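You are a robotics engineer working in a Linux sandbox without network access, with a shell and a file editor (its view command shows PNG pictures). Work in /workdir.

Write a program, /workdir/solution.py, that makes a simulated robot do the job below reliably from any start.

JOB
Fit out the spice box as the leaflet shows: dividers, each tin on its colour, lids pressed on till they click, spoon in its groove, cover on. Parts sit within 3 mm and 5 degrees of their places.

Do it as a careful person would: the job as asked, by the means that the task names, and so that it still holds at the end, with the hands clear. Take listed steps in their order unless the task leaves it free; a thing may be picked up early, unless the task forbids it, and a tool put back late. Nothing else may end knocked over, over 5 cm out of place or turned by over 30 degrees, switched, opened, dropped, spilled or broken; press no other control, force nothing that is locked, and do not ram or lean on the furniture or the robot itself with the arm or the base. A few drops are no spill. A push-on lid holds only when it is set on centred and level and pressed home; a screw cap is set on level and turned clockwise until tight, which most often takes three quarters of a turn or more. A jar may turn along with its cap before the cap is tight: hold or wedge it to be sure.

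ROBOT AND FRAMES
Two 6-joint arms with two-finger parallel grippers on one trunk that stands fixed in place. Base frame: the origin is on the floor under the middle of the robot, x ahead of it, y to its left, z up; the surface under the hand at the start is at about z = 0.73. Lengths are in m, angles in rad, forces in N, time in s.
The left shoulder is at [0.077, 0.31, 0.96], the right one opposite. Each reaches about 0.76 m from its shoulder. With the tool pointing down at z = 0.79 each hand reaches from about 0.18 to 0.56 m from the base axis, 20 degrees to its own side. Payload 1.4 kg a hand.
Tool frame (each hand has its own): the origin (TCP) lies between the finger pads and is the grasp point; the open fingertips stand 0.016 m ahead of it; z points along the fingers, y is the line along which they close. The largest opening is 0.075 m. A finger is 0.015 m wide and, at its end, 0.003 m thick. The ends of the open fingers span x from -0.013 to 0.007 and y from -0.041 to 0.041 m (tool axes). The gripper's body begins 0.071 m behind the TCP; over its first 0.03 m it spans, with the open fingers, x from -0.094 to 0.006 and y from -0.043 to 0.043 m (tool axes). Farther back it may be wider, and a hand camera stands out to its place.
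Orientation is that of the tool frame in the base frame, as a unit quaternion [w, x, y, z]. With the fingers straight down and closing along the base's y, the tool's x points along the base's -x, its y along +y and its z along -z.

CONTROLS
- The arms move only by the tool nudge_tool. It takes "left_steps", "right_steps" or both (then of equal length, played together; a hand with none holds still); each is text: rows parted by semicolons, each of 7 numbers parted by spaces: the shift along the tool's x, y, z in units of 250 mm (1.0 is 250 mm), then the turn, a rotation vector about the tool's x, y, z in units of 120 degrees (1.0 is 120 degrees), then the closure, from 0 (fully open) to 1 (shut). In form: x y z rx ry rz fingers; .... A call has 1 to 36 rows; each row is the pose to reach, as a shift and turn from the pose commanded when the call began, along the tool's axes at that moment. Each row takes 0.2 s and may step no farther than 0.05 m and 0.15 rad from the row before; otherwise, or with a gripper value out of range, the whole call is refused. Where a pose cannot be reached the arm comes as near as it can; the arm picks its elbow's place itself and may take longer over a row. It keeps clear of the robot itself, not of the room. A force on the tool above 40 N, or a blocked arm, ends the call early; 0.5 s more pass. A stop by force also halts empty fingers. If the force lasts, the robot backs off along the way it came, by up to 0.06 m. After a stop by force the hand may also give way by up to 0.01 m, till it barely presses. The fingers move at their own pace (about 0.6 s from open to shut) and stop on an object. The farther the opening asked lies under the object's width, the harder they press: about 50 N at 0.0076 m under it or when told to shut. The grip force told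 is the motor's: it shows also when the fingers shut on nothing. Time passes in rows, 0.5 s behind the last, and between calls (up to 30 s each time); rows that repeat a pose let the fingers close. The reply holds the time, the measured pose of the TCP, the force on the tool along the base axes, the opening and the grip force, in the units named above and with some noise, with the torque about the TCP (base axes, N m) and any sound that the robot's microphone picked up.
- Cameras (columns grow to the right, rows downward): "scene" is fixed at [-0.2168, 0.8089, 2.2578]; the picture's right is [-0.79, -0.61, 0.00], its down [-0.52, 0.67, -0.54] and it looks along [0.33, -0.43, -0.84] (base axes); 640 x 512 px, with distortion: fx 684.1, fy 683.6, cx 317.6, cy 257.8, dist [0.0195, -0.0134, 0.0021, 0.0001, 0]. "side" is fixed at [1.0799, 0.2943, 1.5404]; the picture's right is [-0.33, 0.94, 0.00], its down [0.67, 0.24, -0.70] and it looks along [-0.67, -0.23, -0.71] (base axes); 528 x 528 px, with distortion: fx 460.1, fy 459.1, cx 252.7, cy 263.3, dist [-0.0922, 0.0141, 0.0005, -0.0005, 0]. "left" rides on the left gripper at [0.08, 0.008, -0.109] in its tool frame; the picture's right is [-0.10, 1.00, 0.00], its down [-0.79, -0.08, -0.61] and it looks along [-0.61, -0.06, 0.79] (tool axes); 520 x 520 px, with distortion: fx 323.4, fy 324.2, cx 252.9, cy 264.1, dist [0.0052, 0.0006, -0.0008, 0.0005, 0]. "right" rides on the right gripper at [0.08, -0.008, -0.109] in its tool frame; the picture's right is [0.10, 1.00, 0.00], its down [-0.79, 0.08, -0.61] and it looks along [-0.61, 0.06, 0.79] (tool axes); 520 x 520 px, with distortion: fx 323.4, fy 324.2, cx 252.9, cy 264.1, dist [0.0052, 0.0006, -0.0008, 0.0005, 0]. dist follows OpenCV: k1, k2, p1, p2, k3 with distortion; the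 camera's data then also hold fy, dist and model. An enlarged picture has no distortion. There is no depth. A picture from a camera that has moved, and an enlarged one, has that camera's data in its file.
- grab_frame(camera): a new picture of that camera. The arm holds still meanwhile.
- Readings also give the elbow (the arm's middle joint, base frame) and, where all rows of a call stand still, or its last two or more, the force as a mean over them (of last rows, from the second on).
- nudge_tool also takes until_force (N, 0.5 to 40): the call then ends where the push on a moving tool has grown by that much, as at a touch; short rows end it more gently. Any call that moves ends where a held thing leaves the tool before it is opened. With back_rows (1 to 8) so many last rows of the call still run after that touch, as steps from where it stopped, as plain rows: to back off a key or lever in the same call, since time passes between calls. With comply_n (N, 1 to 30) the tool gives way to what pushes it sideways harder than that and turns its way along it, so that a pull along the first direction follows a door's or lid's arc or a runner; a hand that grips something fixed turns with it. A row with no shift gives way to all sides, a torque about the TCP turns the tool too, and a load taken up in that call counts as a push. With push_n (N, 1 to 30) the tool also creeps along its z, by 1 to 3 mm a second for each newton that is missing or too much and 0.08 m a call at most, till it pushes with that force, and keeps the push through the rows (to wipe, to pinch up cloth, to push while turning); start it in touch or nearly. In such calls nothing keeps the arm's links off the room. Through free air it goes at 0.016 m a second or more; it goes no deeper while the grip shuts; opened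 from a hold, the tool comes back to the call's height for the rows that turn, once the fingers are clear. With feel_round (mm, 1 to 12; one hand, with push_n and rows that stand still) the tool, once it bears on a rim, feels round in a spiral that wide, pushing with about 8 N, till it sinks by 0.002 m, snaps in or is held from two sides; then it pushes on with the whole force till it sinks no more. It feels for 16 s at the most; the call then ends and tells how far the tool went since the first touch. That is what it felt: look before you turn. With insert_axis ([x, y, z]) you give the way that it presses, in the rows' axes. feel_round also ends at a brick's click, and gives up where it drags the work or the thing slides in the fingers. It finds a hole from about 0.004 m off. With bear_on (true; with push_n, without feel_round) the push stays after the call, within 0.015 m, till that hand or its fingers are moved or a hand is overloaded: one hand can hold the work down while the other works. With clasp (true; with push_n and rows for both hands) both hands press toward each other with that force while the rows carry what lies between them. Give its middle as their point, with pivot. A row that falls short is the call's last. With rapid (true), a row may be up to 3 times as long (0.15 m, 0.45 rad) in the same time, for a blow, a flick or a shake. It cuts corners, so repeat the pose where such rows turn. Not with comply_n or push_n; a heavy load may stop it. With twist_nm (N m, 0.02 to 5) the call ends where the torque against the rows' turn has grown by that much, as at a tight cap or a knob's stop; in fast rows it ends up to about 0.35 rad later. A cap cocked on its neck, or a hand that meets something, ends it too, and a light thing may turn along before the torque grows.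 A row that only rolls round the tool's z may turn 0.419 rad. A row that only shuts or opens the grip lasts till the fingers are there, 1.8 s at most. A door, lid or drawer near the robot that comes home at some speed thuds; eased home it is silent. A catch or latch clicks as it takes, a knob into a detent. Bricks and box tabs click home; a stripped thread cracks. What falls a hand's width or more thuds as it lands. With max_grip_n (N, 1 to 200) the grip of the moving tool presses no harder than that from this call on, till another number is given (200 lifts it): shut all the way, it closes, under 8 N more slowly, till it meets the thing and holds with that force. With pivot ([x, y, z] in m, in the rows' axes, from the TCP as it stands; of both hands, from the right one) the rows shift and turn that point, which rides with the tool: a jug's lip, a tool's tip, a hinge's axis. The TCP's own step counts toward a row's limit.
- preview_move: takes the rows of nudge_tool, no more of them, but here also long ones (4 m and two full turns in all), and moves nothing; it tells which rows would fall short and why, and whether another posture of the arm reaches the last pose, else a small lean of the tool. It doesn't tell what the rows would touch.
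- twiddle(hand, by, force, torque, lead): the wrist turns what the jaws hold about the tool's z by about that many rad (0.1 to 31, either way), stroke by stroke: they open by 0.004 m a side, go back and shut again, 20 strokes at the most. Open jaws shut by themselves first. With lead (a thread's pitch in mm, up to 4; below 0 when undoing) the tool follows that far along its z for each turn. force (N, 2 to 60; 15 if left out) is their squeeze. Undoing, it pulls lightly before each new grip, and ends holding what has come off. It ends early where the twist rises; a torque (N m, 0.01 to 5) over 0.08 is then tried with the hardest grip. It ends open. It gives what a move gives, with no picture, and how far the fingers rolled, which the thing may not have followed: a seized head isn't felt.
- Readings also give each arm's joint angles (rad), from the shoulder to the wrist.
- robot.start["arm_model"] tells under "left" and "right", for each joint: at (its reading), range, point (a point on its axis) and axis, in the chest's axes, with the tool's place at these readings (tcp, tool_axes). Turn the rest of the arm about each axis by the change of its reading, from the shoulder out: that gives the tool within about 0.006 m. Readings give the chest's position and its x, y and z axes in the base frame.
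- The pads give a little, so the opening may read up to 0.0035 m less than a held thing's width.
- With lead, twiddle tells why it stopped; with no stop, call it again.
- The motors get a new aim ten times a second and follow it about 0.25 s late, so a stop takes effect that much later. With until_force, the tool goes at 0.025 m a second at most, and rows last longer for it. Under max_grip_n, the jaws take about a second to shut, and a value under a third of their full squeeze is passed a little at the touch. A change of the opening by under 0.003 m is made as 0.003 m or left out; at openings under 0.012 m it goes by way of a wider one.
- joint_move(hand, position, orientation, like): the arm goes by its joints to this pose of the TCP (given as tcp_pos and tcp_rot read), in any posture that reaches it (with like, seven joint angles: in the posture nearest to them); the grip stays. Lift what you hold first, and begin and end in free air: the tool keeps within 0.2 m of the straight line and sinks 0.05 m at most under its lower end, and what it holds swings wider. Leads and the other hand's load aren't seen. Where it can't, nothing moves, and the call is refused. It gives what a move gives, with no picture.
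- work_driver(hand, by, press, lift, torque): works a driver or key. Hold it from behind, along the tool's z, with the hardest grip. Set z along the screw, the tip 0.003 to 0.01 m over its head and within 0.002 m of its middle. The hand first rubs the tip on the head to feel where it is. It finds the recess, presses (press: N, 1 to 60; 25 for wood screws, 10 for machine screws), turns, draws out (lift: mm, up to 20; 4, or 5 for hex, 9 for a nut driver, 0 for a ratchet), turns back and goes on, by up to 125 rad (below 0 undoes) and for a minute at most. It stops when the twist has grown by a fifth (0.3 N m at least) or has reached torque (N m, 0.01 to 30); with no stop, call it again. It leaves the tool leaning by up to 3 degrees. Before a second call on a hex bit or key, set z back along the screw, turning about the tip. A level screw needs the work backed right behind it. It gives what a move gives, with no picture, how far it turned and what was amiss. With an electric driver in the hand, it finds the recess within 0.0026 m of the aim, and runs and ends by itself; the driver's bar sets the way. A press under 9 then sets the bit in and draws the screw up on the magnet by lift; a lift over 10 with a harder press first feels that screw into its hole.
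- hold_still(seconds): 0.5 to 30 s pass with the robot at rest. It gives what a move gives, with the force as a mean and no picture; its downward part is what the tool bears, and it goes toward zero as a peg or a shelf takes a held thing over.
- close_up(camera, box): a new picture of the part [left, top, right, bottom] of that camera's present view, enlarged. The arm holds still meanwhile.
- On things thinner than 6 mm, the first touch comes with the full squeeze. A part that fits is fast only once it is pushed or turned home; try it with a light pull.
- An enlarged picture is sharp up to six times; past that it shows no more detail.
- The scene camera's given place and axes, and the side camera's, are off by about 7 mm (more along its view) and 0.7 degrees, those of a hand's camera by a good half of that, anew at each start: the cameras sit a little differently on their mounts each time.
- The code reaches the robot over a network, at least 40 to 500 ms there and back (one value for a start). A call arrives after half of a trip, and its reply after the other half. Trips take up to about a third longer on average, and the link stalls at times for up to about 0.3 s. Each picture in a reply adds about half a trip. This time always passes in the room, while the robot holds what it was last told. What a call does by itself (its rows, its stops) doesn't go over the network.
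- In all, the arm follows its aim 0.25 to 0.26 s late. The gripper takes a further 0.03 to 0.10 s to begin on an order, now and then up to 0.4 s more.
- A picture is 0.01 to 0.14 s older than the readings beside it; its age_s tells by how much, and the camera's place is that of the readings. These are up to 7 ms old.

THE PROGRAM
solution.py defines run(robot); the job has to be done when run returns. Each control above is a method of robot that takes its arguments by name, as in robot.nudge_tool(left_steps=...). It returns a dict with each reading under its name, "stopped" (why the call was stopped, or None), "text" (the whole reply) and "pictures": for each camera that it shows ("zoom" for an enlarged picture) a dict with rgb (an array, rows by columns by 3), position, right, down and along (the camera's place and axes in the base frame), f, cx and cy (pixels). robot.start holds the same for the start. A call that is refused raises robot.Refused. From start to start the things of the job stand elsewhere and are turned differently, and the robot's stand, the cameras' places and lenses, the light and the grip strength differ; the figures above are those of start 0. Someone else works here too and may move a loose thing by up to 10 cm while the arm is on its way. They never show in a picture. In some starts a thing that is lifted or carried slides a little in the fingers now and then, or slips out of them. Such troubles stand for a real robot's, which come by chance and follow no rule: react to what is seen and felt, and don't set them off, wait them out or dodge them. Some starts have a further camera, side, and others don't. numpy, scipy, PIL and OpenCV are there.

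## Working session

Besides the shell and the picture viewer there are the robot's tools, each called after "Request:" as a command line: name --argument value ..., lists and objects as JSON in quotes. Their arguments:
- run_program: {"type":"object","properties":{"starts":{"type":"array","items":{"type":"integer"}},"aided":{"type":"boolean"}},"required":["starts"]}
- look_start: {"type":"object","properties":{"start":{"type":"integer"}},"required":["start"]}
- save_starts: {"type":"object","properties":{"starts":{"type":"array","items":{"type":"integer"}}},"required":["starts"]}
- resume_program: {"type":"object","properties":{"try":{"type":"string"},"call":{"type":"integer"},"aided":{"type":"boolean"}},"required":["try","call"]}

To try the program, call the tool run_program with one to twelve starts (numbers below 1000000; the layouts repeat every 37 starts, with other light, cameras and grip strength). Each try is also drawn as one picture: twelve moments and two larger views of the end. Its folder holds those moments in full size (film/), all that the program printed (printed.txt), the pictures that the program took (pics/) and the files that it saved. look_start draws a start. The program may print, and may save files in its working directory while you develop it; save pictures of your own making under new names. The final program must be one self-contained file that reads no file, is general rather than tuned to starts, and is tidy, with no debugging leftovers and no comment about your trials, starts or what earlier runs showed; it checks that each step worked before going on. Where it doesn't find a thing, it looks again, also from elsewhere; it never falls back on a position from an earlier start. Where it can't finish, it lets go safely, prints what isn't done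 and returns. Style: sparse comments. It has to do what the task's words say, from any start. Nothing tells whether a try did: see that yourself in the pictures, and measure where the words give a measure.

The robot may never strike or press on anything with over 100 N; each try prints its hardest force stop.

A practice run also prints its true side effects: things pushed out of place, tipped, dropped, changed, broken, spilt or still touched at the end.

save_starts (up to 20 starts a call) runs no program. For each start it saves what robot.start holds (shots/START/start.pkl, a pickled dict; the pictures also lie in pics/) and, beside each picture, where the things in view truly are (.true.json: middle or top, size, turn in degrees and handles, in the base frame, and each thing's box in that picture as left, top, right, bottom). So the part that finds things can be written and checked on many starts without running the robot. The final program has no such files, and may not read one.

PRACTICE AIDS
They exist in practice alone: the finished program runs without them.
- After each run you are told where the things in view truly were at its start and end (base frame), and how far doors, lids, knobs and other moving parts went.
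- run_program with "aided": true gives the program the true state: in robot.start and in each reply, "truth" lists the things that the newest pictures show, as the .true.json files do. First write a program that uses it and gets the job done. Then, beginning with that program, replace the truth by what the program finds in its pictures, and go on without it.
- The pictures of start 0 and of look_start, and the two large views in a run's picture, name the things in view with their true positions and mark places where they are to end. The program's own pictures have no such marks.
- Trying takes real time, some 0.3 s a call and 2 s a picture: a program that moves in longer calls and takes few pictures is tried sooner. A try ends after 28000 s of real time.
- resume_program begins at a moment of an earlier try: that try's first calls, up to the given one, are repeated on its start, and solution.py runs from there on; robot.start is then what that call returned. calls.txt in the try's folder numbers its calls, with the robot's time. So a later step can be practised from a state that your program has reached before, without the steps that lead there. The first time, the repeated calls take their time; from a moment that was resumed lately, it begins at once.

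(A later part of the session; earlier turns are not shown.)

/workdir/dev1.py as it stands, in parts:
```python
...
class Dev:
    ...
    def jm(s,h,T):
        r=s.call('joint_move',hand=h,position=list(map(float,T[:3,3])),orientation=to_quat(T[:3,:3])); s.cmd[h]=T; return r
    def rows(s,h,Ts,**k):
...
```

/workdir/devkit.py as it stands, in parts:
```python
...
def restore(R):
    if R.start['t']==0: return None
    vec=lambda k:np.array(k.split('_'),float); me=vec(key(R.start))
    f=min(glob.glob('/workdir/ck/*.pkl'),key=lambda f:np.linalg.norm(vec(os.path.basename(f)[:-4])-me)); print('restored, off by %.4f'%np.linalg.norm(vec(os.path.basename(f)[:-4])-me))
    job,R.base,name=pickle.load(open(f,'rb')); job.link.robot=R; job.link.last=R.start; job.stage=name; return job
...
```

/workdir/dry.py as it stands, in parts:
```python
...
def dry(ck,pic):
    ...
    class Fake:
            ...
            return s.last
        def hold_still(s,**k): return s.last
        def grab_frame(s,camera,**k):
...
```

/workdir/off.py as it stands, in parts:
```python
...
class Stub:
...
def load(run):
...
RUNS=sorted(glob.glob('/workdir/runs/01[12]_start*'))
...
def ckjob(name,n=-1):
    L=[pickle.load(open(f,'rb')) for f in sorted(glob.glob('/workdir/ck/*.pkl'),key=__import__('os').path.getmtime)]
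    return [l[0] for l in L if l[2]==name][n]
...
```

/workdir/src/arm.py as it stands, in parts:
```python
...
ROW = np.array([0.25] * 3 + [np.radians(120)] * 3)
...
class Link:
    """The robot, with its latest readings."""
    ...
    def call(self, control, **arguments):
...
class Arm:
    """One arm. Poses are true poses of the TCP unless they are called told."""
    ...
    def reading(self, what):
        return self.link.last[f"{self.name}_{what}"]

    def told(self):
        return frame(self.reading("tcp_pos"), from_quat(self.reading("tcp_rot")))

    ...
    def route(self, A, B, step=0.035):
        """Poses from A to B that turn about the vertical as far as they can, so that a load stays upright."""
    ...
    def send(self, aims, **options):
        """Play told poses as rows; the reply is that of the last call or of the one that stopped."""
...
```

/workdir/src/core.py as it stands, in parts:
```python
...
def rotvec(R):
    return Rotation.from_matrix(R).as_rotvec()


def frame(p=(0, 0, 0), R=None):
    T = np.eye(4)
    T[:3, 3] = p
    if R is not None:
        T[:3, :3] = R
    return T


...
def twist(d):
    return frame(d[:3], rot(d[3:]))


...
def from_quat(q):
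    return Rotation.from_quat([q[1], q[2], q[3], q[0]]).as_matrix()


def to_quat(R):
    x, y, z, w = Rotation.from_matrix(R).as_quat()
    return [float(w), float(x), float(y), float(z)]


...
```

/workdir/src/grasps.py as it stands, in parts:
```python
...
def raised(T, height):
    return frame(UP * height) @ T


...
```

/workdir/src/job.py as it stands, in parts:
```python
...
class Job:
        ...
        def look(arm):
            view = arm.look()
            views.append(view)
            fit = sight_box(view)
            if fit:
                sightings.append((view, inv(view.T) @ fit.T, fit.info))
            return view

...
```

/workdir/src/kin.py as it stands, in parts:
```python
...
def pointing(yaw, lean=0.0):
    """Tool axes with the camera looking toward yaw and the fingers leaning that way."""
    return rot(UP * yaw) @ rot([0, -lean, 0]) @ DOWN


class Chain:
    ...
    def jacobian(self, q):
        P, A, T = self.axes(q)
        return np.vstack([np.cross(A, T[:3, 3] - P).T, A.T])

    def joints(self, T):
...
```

```bash
cd /workdir && cat > tmp/d4.py <<'E'
from off import *
from devkit import mm
np.set_printoptions(precision=2,suppress=True,linewidth=170)
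# exact command from the start of the run
logs=[pickle.load(open(f'runs/{r}/log.pkl','rb')) for r in('015_start0','016_start0')]
J=ckjob('survey',0); a=J.arms[0]; C=a.chain; cmd=a.aim; n=0
print(np.degrees(C.range).round().tolist())
for log in logs:
  for name,k,rep,t in log:
    if name=='nudge_tool' and 'left_steps' in k:
        rows=np.array([r.split() for r in k['left_steps'].split(';')],float); cmd=cmd@twist(rows[-1,:6]*ROW); n+=1
        T=frame(rep['left_tcp_pos'],from_quat(rep['left_tcp_rot'])); q=np.array(rep['left_joint angles'])[JOINTS]; qc=C.joints(cmd)
        e=rot(-UP*qc[0]*C.axis[0,2])@(T[:3,3]-cmd[:3,3])*1e3
        print(len(rows),np.degrees(q-qc),e.round(1),'reach' in rep['text'],rep['stopped'] is not None)
        if rep['stopped']: print(rep['text'][:260]); sys.exit()
E
./py tmp/d4.py
```

```text
[[-148.0, 173.0], [-88.0, 118.0], [2.0, 175.0], [-88.0, 88.0], [2.0, 178.0], [-118.0, 118.0]]
20 [ 0.04 -0.2  -0.22  0.33 -0.21 -0.5 ] [ 0.2 -0.8  2.4] False False
14 [-0.02  0.09  0.18  0.16 -0.04  0.07] [-2.  -0.2 -0.9] False False
4 [ 0.08 -0.39 -0.12  0.93 -0.08  0.23] [-1.8 -0.8  2.4] False False
14 [-0.03 -0.05  0.11 -0.16 -0.19 -0.05] [-0.1  0.1 -0. ] False False
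14 [ 0.13  0.01 -0.01  0.13 -0.12  0.05] [-0.7 -0.9 -0. ] False False
14 [ 0.11  0.03 -0.05 -0.07 -0.01  0.26] [ 0.2 -0.7  0. ] False False
2 [ 0.23 -0.03 -0.05 -0.07  0.1   0.26] [ 0.1 -0.7  0.1] False False
9 [ 0.06  0.15  0.33 -0.57  0.17  0.41] [ 0.5  0.2 -2. ] False False
36 [-0.17 -0.71  0.62  0.13  0.14  0.25] [-2.2  1.4  3.3] False False
5 [-0.18 -0.16 -0.68  0.76  0.14  0.34] [-0.4  1.5  3.9] False False
14 [-0.07  0.01 -0.28 -0.1  -0.15  0.06] [ 1.5 -0.   0.6] False False
14 [-0.11  0.22  0.2   0.08 -0.1   0.05] [-2.3  0.5 -3.2] False False
14 [-0.07  0.14  0.1  -0.03  0.02  0.01] [-1.3 -0.1 -2.2] False False
14 [-0.04  0.28 -0.5   0.39 -0.18 -0.05] [-0.1 -0.3 -0.8] False False
14 [ 0.02  0.06  0.33  0.02 -0.01 -0.05] [-1.4 -0.2 -1.7] False False
14 [-0.06  0.32 -0.56  0.24 -0.04 -0.12] [ 0.6  0.3 -0.5] False False
11 [-0.07 -1.77 -0.63  2.46 -0.02 -0.23] [-2.2  0.8 17.1] False True
t: 139.3
left_tcp_pos: [0.534, 0.1411, 0.7989]
left_tcp_rot: [0.02, 0.76, 0.649, 0.008]
left_wrist_force: [-3.1, 1.4, 2.2]
left_moment: [-0.06, -0.01, 0.01]
left_opening: 0.0041
left_grip_force: 49.8
left_joint angles: [0.408, 1.066, 0.0, 0.935, 1.096, 1.567, 
```

```bash
cd /workdir && cat > tmp/d5.py <<'E'
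from off import *
np.set_printoptions(precision=2,suppress=True,linewidth=190)
for run in RUNS:
  log=pickle.load(open(run+'/log.pkl','rb')); r=Stub(); r.start=log[0][2]; out=run[-2:]+' '
  for h in('left','right'):
    a=Arm(Link(r),h); C=a.chain; cmd=a.aim; X=[];S=[]
    for name,k,rep,t in log:
      if name=='nudge_tool' and h+'_steps' in k:
        rows=np.array([x.split() for x in k[h+'_steps'].split(';')],float); Q=np.array([C.joints(cmd)]+[C.joints(cmd@twist(x[:6]*ROW)) for x in rows]); cmd=cmd@twist(rows[-1,:6]*ROW)
        d=np.diff(Q,axis=0); d=d[np.abs(d).max(1)>1e-4]
        if len(rows)==14 or len(d)<2: continue
        S.append(np.sign(d[-1])*(np.abs(d[-2:].sum(0))>.02)); X.append(np.degrees(Q[-1]-np.array(rep[h+'_joint angles'])[JOINTS]))
    X=np.array(X);S=np.array(S); m=lambda s:np.array([np.median(X[S[:,j]==s,j]) if (S[:,j]==s).any() else np.nan for j in range(6)])
    out+=f'd{(m(1)-m(-1))/2} b{(m(1)+m(-1))/2} | '
  print(out)
E
./py tmp/d5.py
```

```text
11 d[-0.07  0.13  0.24  0.59  0.42  0.56] b[ 0.13  0.24 -0.37  0.    0.09  0.05] | d[0.08 0.35 0.46 0.55 0.47 0.53] b[-0.01 -0.08 -0.11  0.05 -0.    0.02] | 
31 d[0.   0.13 0.28 0.41 0.37 0.31] b[-0.05 -0.03 -0.11 -0.08  0.06  0.  ] | d[0.03 0.23 0.18 0.42 0.52 0.61] b[-0.02 -0.21  0.07  0.03 -0.02 -0.08] | 
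t0 d[ 0.12  0.24 -0.02  0.52  0.56  0.66] b[-0.02 -0.15  0.18 -0.16 -0.08 -0.15] | d[0.02 0.45 0.36 0.62 0.54 0.49] b[-0.    0.02 -0.21  0.25  0.03  0.01] | 
t1 d[-0.05  0.32  0.33  0.43  0.48  0.46] b[-0.06  0.15 -0.22  0.02 -0.01 -0.17] | d[0.06 0.29 0.11 0.23 0.59 0.58] b[ 0.07  0.   -0.22 -0.01  0.05  0.  ] | 
12 d[-0.01  0.19  0.05  0.37  0.49  0.49] b[-0.   -0.01  0.12 -0.1   0.02 -0.04] | d[0.03 0.25 0.43 0.43 0.52 0.59] b[ 0.02 -0.23  0.03 -0.17 -0.02  0.07] | 
13 d[0.02 0.27 0.05 0.46 0.6  0.59] b[ 0.04 -0.09  0.02 -0.22 -0.09  0.02] | d[0.01 0.28 0.26 0.57 0.53 0.35] b[ 0.03  0.09 -0.03  0.04  0.1   0.15] | 
18 d[-0.02 -0.04 -0.12  0.47  0.41  0.4 ] b[ 0.08 -0.04  0.28 -0.28  0.05  0.11] | d[ 0.11  0.15 -0.03  0.55  0.46  0.46] b[-0.    0.09  0.2  -0.12  0.15  0.02] | 
20 d[0.03 0.22 0.29 0.62 0.41 0.44] b[-0.04  0.04 -0.13 -0.08  0.1  -0.04] | d[0.08 0.18 0.02 0.38 0.4  0.62] b[-0.08  0.09 -0.45  0.06  0.04 -0.09] | 
21 d[1.51 6.36 4.55 1.57 0.26 5.86] b[ 1.15 -5.92  4.3  -0.68  0.9   5.  ] | d[0.03 0.24 0.13 0.33 0.53 0.56] b[ 0.04 -0.08 -0.05  0.01  0.11  0.04] | 
23 d[-0.04  0.1   0.03  0.23  0.46  0.73] b[-0.04  0.25 -0.1  -0.15 -0.06 -0.21] | d[ 0.02  0.27 -0.06  0.54  0.57  0.44] b[-0.11 -0.15 -0.07 -0.03 -0.01 -0.16] | 
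t3 d[-0.04  0.2   0.09  0.61  0.43  0.59] b[ 0.1   0.01  0.21 -0.07 -0.01 -0.04] | d[ 0.1   0.22 -0.08  0.49  0.35  0.5 ] b[ 0.08 -0.13  0.15 -0.08  0.14 -0.07] | 
t8 d[0.04 0.25 0.16 0.34 0.53 0.64] b[-0.05 -0.11  0.02 -0.1   0.01 -0.11] | d[ 0.07  0.21 -0.15  0.38  0.47  0.46] b[ 0.07 -0.   -0.15  0.03 -0.06 -0.09] | 
```

```bash
cd /workdir && cat > solution.py <<'E'
import sys; sys.path.insert(0,'/workdir')
from devkit import *
from job import *
PLAY=np.radians([.15,.25,.3,.48,.5,.53]); SG=np.array([1,1,-1,1,1,1])
@harness
def run(R):
    J=restore(R); a=J.arms[0]; C=a.chain; D=[]; rng=np.random.default_rng(0)
    def go(qs): a.send([C.fk(q) for q in qs])
    def err(T):
        M=a.told(); az=C.joints(T)[0]*C.axis[0,2]; return np.r_[rot(-UP*az)@(M[:3,3]-T[:3,3])*1e3,np.degrees(rot(-UP*az)@rotvec(M[:3,:3]@T[:3,:3].T))]
    def now():
        q=np.array(a.reading('joint angles'))[JOINTS]; Jm=C.jacobian(q); M=a.told(); F=C.fk(q); w=np.repeat([1/.00015,1/.002],3)
        e=np.r_[M[:3,3]-F[:3,3],rotvec(M[:3,:3]@F[:3,:3].T)]; A=Jm*w[:,None]
        return q+np.linalg.solve(A.T@A+np.eye(6)/.0006**2,A.T@(e*w))
    a.send([raised(a.aim,.03)])
    T=raised(a.aim,.02); r=J.link.call('joint_move',hand='left',position=list(T[:3,3]),orientation=to_quat(T[:3,:3]),like=a.reading('joint angles')); a.aim=T
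    print('joint_move',err(T),r['t'],r['text'][:0])
    for P in (T,frame([.36,.2,.86],pointing(-.3,.1)),frame([.5,.0,.85],pointing(-.5,.35)),frame([.3,.36,.85],pointing(1.2,0))):
        a.send(a.route(a.aim,P))
        for m in('A1','A2','A3','B'):
          for dm in('plain','ff','dither'):
            a.send([frame(rng.normal(0,.01,3)+[-.01,0,.03])@P@twist(np.r_[0,0,0,rng.normal(0,.03,3)])]); q=C.joints(P); E=[]; b=np.zeros(6)
            if m!='B':
                size,n,h={'A1':(2.5,12,2),'A2':(4,12,1),'A3':(3,20,2)}[m]
                go([q+PLAY*SG*size*(1-k/n)*(-1)**(k//h) for k in range(n)]+[q]); E.append(err(P)); c=q
            else:
                c=C.joints(a.aim); hi,lo=PLAY.copy(),-PLAY
                for it in range(5):
                    e=q-now(); mv=np.abs(e)>np.radians([.03,.03,.05,.06,.06,.08]); c=np.where(mv,q+np.where(e>0,hi,lo),c)
                    go([c]*2 if it else [C.joints(a.aim)*(1-s)+c*s for s in(.4,.8,1,1)]); e2=q-now(); E.append(err(P))
                    hi=hi+.7*e2*(mv&(e>0)); lo=lo+.7*e2*(mv&(e<0))
            Q=[C.joints(raised(P,-z)) for z in np.arange(1,9)*.00125]; q1=now(); s=np.clip((Q[-1]-q)/np.radians(.1),-1,1)
            if dm=='plain': go(Q)
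            if dm=='ff': go([x+PLAY*s for x in Q])
            if dm=='dither': go([x+PLAY*SG*1.6*(-1)**(k//2) for k,x in enumerate(Q)]+[Q[-1]])
            D.append((m,dm,E,err(raised(P,-.01))))
    pickle.dump(D,open('D.pkl','wb')); np.set_printoptions(precision=2); rms=lambda X:np.sqrt(np.mean(np.square(X),0))
    for m in('A1','A2','A3','B'):
        for it in ((0,) if m!='B' else range(5)): print(m,it,rms([d[2][it] for d in D if d[0]==m]))
    for dm in('plain','ff','dither'): print(dm,rms([d[3] for d in D if d[1]==dm]),np.mean([d[3] for d in D if d[1]==dm],0))
E
sed -i 's/        def hold_still(s,\*\*k): return s.last/        def hold_still(s,**k): return s.last\n        def joint_move(s,hand,position,orientation,like): s.last=dict(s.last,**{hand+"_tcp_pos":position,hand+"_tcp_rot":orientation}); return s.last/' dry.py; ./py dry.py $(ls -t ck/*|head -1) | tail -2 | cut -c1-150
```

```text
ff [0.56 0.02 2.39 0.   0.15 0.  ] [ 0.01 -0.02 -2.14 -0.   -0.01 -0.  ]
dither [0.04 0.02 0.02 0.   0.   0.  ] [-0.04 -0.02  0.02 -0.    0.   -0.  ]
```

Request:
resume_program --try "015_start0" --call 59

```text
start 0: the program ran to its end; ended at 522 s after 198 calls; force stops 0; side effects: spice long is still touched; picture: runs/018_start0/film.png
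truly, at the start (base frame, m): spice box middle [0.515, 0.132, 0.749], turned -97.0 degrees; long divider middle [0.387, 0.411, 0.749], turned -75.0 degrees; short divider middle [0.355, 0.402, 0.749], turned -75.0 degrees; short divider middle [0.322, 0.393, 0.749], turned -75.0 degrees; cardamom tin middle [0.441, -0.033, 0.751], turned -157.0 degrees; ginger tin middle [0.277, -0.081, 0.751], turned -19.0 degrees; cinnamon tin middle [0.477, -0.176, 0.751], turned -102.0 degrees; cloves tin middle [0.352, -0.193, 0.751], turned 137.0 degrees; pepper tin middle [0.421, -0.284, 0.751], turned -115.0 degrees; fennel tin middle [0.362, -0.037, 0.751], turned 23.0 degrees; steel spice spoon middle [0.339, 0.245, 0.733], turned 124.0 degrees; spice box cover middle [0.528, 0.37, 0.768], turned -88.0 degrees; tin lid middle [0.555, -0.028, 0.742], turned 154.0 degrees; tin lid middle [0.39, -0.114, 0.742], turned -167.0 degrees; tin lid middle [0.335, -0.327, 0.742], turned -169.0 degrees; tin lid middle [0.687, -0.237, 0.742], turned -78.0 degrees
truly, at the end (base frame, m): spice box middle [0.515, 0.132, 0.749], turned -97.0 degrees; long divider middle [0.306, 0.371, 0.824], turned -109.0 degrees; short divider middle [0.355, 0.402, 0.749], turned -74.0 degrees; short divider middle [0.322, 0.393, 0.749], turned -74.0 degrees; cardamom tin middle [0.441, -0.033, 0.751], turned -157.0 degrees; ginger tin middle [0.277, -0.081, 0.751], turned -19.0 degrees; cinnamon tin middle [0.477, -0.176, 0.751], turned -102.0 degrees; cloves tin middle [0.352, -0.193, 0.751], turned 137.0 degrees; pepper tin middle [0.421, -0.284, 0.751], turned -115.0 degrees; fennel tin middle [0.362, -0.037, 0.751], turned 23.0 degrees; steel spice spoon middle [0.339, 0.245, 0.733], turned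 124.0 degrees; spice box cover middle [0.528, 0.37, 0.768], turned -88.0 degrees; tin lid middle [0.555, -0.028, 0.742], turned 154.0 degrees; tin lid middle [0.39, -0.114, 0.742], turned -167.0 degrees; tin lid middle [0.335, -0.327, 0.742], turned -169.0 degrees; tin lid middle [0.687, -0.237, 0.742], turned -78.0 degrees
restored, off by 0.0002
joint_move [ 4.6  0.8  0.5 -0.2 -1.2 -0. ] 127.1 
A1 0 [1.46 0.44 1.81 0.09 0.34 0.09]
A2 0 [1.65 0.42 1.53 0.14 0.35 0.14]
A3 0 [1.36 0.54 1.61 0.06 0.27 0.13]
B 0 [1.5  1.09 1.85 0.16 0.28 0.14]
B 1 [1.15 0.87 1.52 0.15 0.29 0.19]
B 2 [1.15 0.63 1.3  0.17 0.18 0.25]
B 3 [1.56 0.85 1.32 0.13 0.36 0.17]
B 4 [1.74 0.77 1.85 0.15 0.49 0.11]
plain [1.93 0.63 2.01 0.14 0.44 0.12] [-1.85 -0.34  0.73  0.    0.4  -0.02]
ff [1.63 0.47 1.5  0.08 0.34 0.1 ] [-1.56 -0.28 -1.07 -0.02  0.29 -0.01]
dither [1.71 0.58 1.52 0.09 0.35 0.12] [-0.84 -0.31 -0.18 -0.04  0.11 -0.07]
```

```bash
cd /workdir && cat > tmp/d6.py <<'E'
import pickle,numpy as np
np.set_printoptions(precision=1,suppress=True,linewidth=190)
D=pickle.load(open('runs/018_start0/D.pkl','rb'))
f=lambda e:'%4.1f %4.1f %4.1f %4.1f'%(e[0],e[1],e[2],e[4])
for p in range(4):
    for m in range(3): print(p,D[p*12+m*3][0],' || '.join(f(d[2][0])+' > '+f(d[3]) for d in D[p*12+m*3:p*12+m*3+3]))
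    for d in D[p*12+9:p*12+11]: print(p,'B',' | '.join(f(e) for e in d[2]),'>',f(d[3]))
E
./py tmp/d6.py
```

```text
0 A1 -1.2 -0.2 -2.4  0.3 > -2.2 -0.1 -3.1  0.7 || -1.7  0.4 -2.2  0.3 > -1.5 -0.0 -2.8  0.4 ||  1.2  0.5  1.1 -0.2 > -1.5 -0.9 -2.2  0.5
0 A2 -1.5 -0.5 -2.3  0.3 > -2.3 -0.8 -2.2  0.6 ||  0.6  0.2  0.7 -0.2 > -1.8  0.1 -2.0  0.6 || -1.8  0.1 -2.1  0.4 >  2.9 -0.2  1.7 -0.5
0 A3 -2.5 -1.2 -3.3  0.6 > -3.1 -0.9 -2.6  0.6 || -2.4 -0.6 -3.2  0.5 > -2.1  0.1 -2.7  0.5 || -0.6 -0.1 -0.8  0.2 > -0.5 -0.9 -0.8  0.1
0 B  2.1 -1.1  0.7 -0.4 |  1.2  1.0 -0.5 -0.2 | -0.8 -0.4 -1.9  0.3 |  3.3  0.2  2.8 -0.9 |  3.6  0.2  4.5 -1.1 > -2.1 -0.8 -1.6  0.5
0 B -0.6  0.1 -2.5  0.3 | -0.5  0.2 -4.3  0.2 |  2.0 -1.2  2.2 -0.3 |  0.4  0.2  0.6 -0.3 | -0.2  1.3 -0.2 -0.1 > -1.2 -0.8 -0.3  0.2
1 A1  0.1 -0.6  0.1  0.1 > -1.6 -0.6  2.1  0.3 || -0.7 -0.2  0.7  0.2 > -0.6 -0.7 -0.1  0.3 || -0.5 -0.4  1.0  0.1 > -0.5 -0.4  1.4 -0.1
1 A2 -1.1 -0.4  0.3  0.2 > -1.8 -0.3  2.6  0.2 || -0.2 -0.1  0.4 -0.0 > -1.5 -0.3 -0.2  0.1 || -2.3  0.2 -0.2  0.3 > -0.1 -0.3  1.1 -0.1
1 A3 -0.1 -0.1  0.8 -0.1 > -2.3 -0.8  2.3  0.3 ||  0.3 -0.5  1.0 -0.1 > -0.9 -0.3 -0.4  0.2 || -0.7  0.3  0.3 -0.1 >  0.6 -0.2  0.8 -0.2
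1 B  0.0 -0.4  1.5 -0.1 |  0.3  0.2  0.1  0.0 | -0.0 -0.3  0.1 -0.1 |  0.2 -0.2  0.2 -0.0 | -0.6 -0.9 -0.6  0.4 > -0.4 -1.5  2.2  0.4
1 B -2.8 -0.4 -1.9  0.4 |  1.8  1.2  0.7 -0.5 |  0.3 -1.1  0.1  0.0 | -1.2 -0.2  0.1  0.2 |  0.6 -0.4  0.2  0.0 > -1.8 -0.5 -1.0  0.3
2 A1 -3.1  0.4 -3.2  0.7 > -1.3  0.3  1.3  0.2 || -2.6 -0.2 -3.2  0.7 > -1.9  0.3 -2.9  0.5 ||  1.5  0.3  2.3 -0.4 > -1.3 -0.2 -1.7  0.3
2 A2 -1.8 -0.4 -2.2  0.6 > -2.0 -0.4  0.6  0.6 ||  1.6  0.2  2.0 -0.4 > -1.6 -0.2 -1.1  0.5 || -3.5 -0.8 -2.9  0.7 > -3.3  0.4 -3.1  0.8
2 A3  2.5 -0.7  2.6 -0.4 > -1.7  0.2  1.6  0.6 ||  1.2  0.4  0.8 -0.3 > -2.0 -0.1 -2.2  0.5 ||  1.0 -0.7  0.3 -0.0 > -3.1 -0.4 -1.8  0.8
2 B  1.1  1.2  2.4 -0.2 | -1.7 -1.8 -1.8  0.5 |  0.8 -0.1 -0.2 -0.1 |  1.7  0.1  1.8 -0.3 | -1.0  0.5 -1.0  0.1 > -1.7  0.2  2.1  0.5
2 B -2.6 -0.8 -3.6  0.5 |  1.0  0.6  1.7 -0.2 |  1.0  0.9  2.4 -0.1 |  0.9 -2.7  1.5 -0.1 | -0.9  1.5 -1.8  0.2 > -0.7 -0.7  0.3  0.3
3 A1 -0.1 -0.2 -0.5  0.0 > -1.7 -0.1  1.4  0.2 || -0.7 -0.4 -0.3  0.1 > -1.8 -1.0  0.0  0.0 || -0.4 -0.9 -0.1  0.0 > -2.2 -0.3  0.6  0.0
3 A2 -0.8 -0.0  0.1  0.1 > -1.3 -0.3  1.5  0.2 || -1.1 -0.5  0.6  0.0 > -2.0  0.1 -0.6  0.1 || -1.1 -0.6  0.2  0.2 > -1.9 -0.7  0.4  0.0
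3 A3 -0.7  0.2  0.0  0.0 > -2.0  0.6  1.6  0.2 || -0.3 -0.4  0.3 -0.1 > -2.1 -0.4 -0.8  0.1 || -0.4  0.1  0.2 -0.1 > -1.6 -0.7  0.7 -0.0
3 B -1.8  1.0  0.5  0.2 |  1.0  0.3  0.4 -0.3 |  0.5  0.0  0.4  0.1 | -0.9 -0.1 -0.6  0.1 |  1.2 -0.2 -0.1 -0.4 > -1.9 -0.1  1.9  0.2
3 B  0.3 -0.2 -0.1 -0.4 |  0.6  0.5  0.7 -0.0 | -2.7 -0.6 -0.9  0.2 | -0.1 -0.4  0.1  0.0 |  0.1 -0.6 -0.1  0.1 > -1.6 -0.0 -0.3  0.1
```

```bash
cd /workdir && cat > solution.py <<'E'
import sys; sys.path.insert(0,'/workdir')
from devkit import *
from job import *
PLAY=np.radians([.15,.25,.3,.48,.5,.53]); SG=np.array([1,1,-1,1,1,1])
@harness
def run(R):
    J=restore(R); a=J.arms[0]; C=a.chain; D=[]
    def err(T,M):
        az=C.joints(T)[0]*C.axis[0,2]; return np.r_[rot(-UP*az)@(M[:3,3]-T[:3,3])*1e3,np.degrees(rot(-UP*az)@rotvec(M[:3,:3]@T[:3,:3].T))]
    a.send([raised(a.aim,.03)])
    T=raised(a.aim,.02); r=J.link.call('joint_move',hand='left',position=list(T[:3,3]),orientation=to_quat(T[:3,:3]),like=a.reading('joint angles')); a.aim=T
    r=R.preview_move(left_steps='0 0 0 0 0 0 1'); print(list(r), r['text'][:200]); fast='left_tcp_pos' in r
    def series(P,tag,n=12):
        t0=J.link.last['t']; E=[(0,err(P,a.told()))]
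        for k in range(n):
            if fast: J.link.call('preview_move',left_steps='0 0 0 0 0 0 1'); E.append((J.link.last['t']-t0,err(P,a.told())))
            else: E.append((k,err(P,a.look().told@inv(MOUNT['left']))))
        J.link.call('hold_still',seconds=3); E.append((J.link.last['t']-t0,err(P,a.told()))); D.append((tag,E))
        print(tag,'%.1fs z'%E[-1][0],np.array([e[2] for t,e in E]),'end',E[-1][1])
    for P in (T,frame([.5,.0,.85],pointing(-.5,.35))):
        a.send(a.route(a.aim,P)); q=C.joints(P)
        a.send([raised(P,.03)]); a.send([P]); series(P,'step')
        a.send([raised(P,.03)]); a.send([raised(P,.03*(1+np.cos(s))/2) for s in np.linspace(0,np.pi,12)]); series(P,'smooth')
        a.send([C.fk(q+PLAY*SG*2.5*(1-k/12)*(-1)**(k//2)) for k in range(12)]+[P]); series(P,'dither2')
        a.send([C.fk(q+PLAY*SG*2.5*(1-k/24)*np.sin(k*np.pi/4)) for k in range(24)]+[P]); series(P,'dither4')
    pickle.dump(D,open('D.pkl','wb'))
E
sed -i 's/        def hold_still(s,\*\*k): return s.last/        def hold_still(s,**k): return s.last\n        def preview_move(s,**k): return {"text":""}/' dry.py; ./py dry.py $(ls -t ck/*|head -1) | tail -1 | cut -c1-150
```

```text
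dither4 0.0s z [0.0006 0.0006 0.0006 0.0006 0.0006 0.0006 0.0006 0.0006 0.0006 0.0006 0.0006 0.0006 0.0006 0.0006] end [-0.0004 -0.001   0.0006  0.000
```

Request:
resume_program --try "015_start0" --call 59

```text
start 0: the program ran to its end; ended at 229 s after 121 calls; force stops 0; side effects: spice long is still touched; picture: runs/019_start0/film.png
truly, at the start (base frame, m): spice box middle [0.515, 0.132, 0.749], turned -97.0 degrees; long divider middle [0.387, 0.411, 0.749], turned -75.0 degrees; short divider middle [0.355, 0.402, 0.749], turned -75.0 degrees; short divider middle [0.322, 0.393, 0.749], turned -75.0 degrees; cardamom tin middle [0.441, -0.033, 0.751], turned -157.0 degrees; ginger tin middle [0.277, -0.081, 0.751], turned -19.0 degrees; cinnamon tin middle [0.477, -0.176, 0.751], turned -102.0 degrees; cloves tin middle [0.352, -0.193, 0.751], turned 137.0 degrees; pepper tin middle [0.421, -0.284, 0.751], turned -115.0 degrees; fennel tin middle [0.362, -0.037, 0.751], turned 23.0 degrees; steel spice spoon middle [0.339, 0.245, 0.733], turned 124.0 degrees; spice box cover middle [0.528, 0.37, 0.768], turned -88.0 degrees; tin lid middle [0.555, -0.028, 0.742], turned 154.0 degrees; tin lid middle [0.39, -0.114, 0.742], turned -167.0 degrees; tin lid middle [0.335, -0.327, 0.742], turned -169.0 degrees; tin lid middle [0.687, -0.237, 0.742], turned -78.0 degrees
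truly, at the end (base frame, m): spice box middle [0.515, 0.132, 0.749], turned -97.0 degrees; long divider middle [0.52, -0.001, 0.835], turned 153.0 degrees; short divider middle [0.355, 0.402, 0.749], turned -74.0 degrees; short divider middle [0.322, 0.393, 0.749], turned -74.0 degrees; cardamom tin middle [0.441, -0.033, 0.751], turned -157.0 degrees; ginger tin middle [0.277, -0.081, 0.751], turned -19.0 degrees; cinnamon tin middle [0.477, -0.176, 0.751], turned -102.0 degrees; cloves tin middle [0.352, -0.193, 0.751], turned 137.0 degrees; pepper tin middle [0.421, -0.284, 0.751], turned -115.0 degrees; fennel tin middle [0.362, -0.037, 0.751], turned 23.0 degrees; steel spice spoon middle [0.339, 0.245, 0.733], turned 124.0 degrees; spice box cover middle [0.528, 0.37, 0.768], turned -88.0 degrees; tin lid middle [0.555, -0.028, 0.742], turned 154.0 degrees; tin lid middle [0.39, -0.114, 0.742], turned -167.0 degrees; tin lid middle [0.335, -0.327, 0.742], turned -169.0 degrees; tin lid middle [0.687, -0.237, 0.742], turned -78.0 degrees
restored, off by 0.0002
['stopped', 'text', 'every row is in reach', 'pictures'] every row is in reach
step 8.4s z [-0.8 -2.4 -2.5 -2.5 -2.5 -2.4 -2.4 -2.3 -2.3 -2.3 -2.2 -2.2 -2.2 -1.8] end [-1.7  0.7 -1.8 -0.1  0.7 -0.1]
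smooth 8.4s z [-2.3 -2.2 -2.2 -2.2 -2.2 -2.2 -2.2 -2.1 -2.1 -2.1 -2.1 -2.1 -2.1 -1.9] end [-1.4 -0.4 -1.9 -0.1  0.7 -0.2]
dither2 8.3s z [-0.3 -0.4 -0.4 -0.4 -0.4 -0.4 -0.4 -0.4 -0.4 -0.4 -0.4 -0.4 -0.4 -0.3] end [-0.9 -0.3 -0.3 -0.1  0.1 -0.2]
dither4 8.4s z [-2.  -2.2 -2.1 -2.1 -2.1 -2.1 -2.2 -2.1 -2.1 -2.  -2.  -2.  -2.  -1.6] end [-0.9  0.1 -1.6  0.   0.4  0.2]
step 8.3s z [-1.6 -2.8 -2.7 -2.7 -2.7 -2.7 -2.6 -2.6 -2.6 -2.6 -2.6 -2.6 -2.5 -2.1] end [-4.  -0.9 -2.1 -0.4  0.7 -0.7]
smooth 8.3s z [-2.  -1.9 -1.9 -1.9 -1.9 -1.8 -1.8 -1.8 -1.8 -1.8 -1.8 -1.8 -1.8 -1.8] end [-2.9 -0.9 -1.8 -0.4  0.7 -0.6]
dither2 8.3s z [ 0.4 -0.1 -1.1 -1.1 -1.1 -1.2 -1.2 -1.2 -1.2 -1.2 -1.3 -1.3 -1.3 -1. ] end [-1.2 -0.3 -1.  -0.1  0.3  0.1]
dither4 8.3s z [0.9 0.7 0.7 0.7 0.7 0.7 0.7 0.6 0.6 0.6 0.6 0.5 0.5 0.4] end [ 0.5 -0.9  0.4  0.  -0.   0.1]
```

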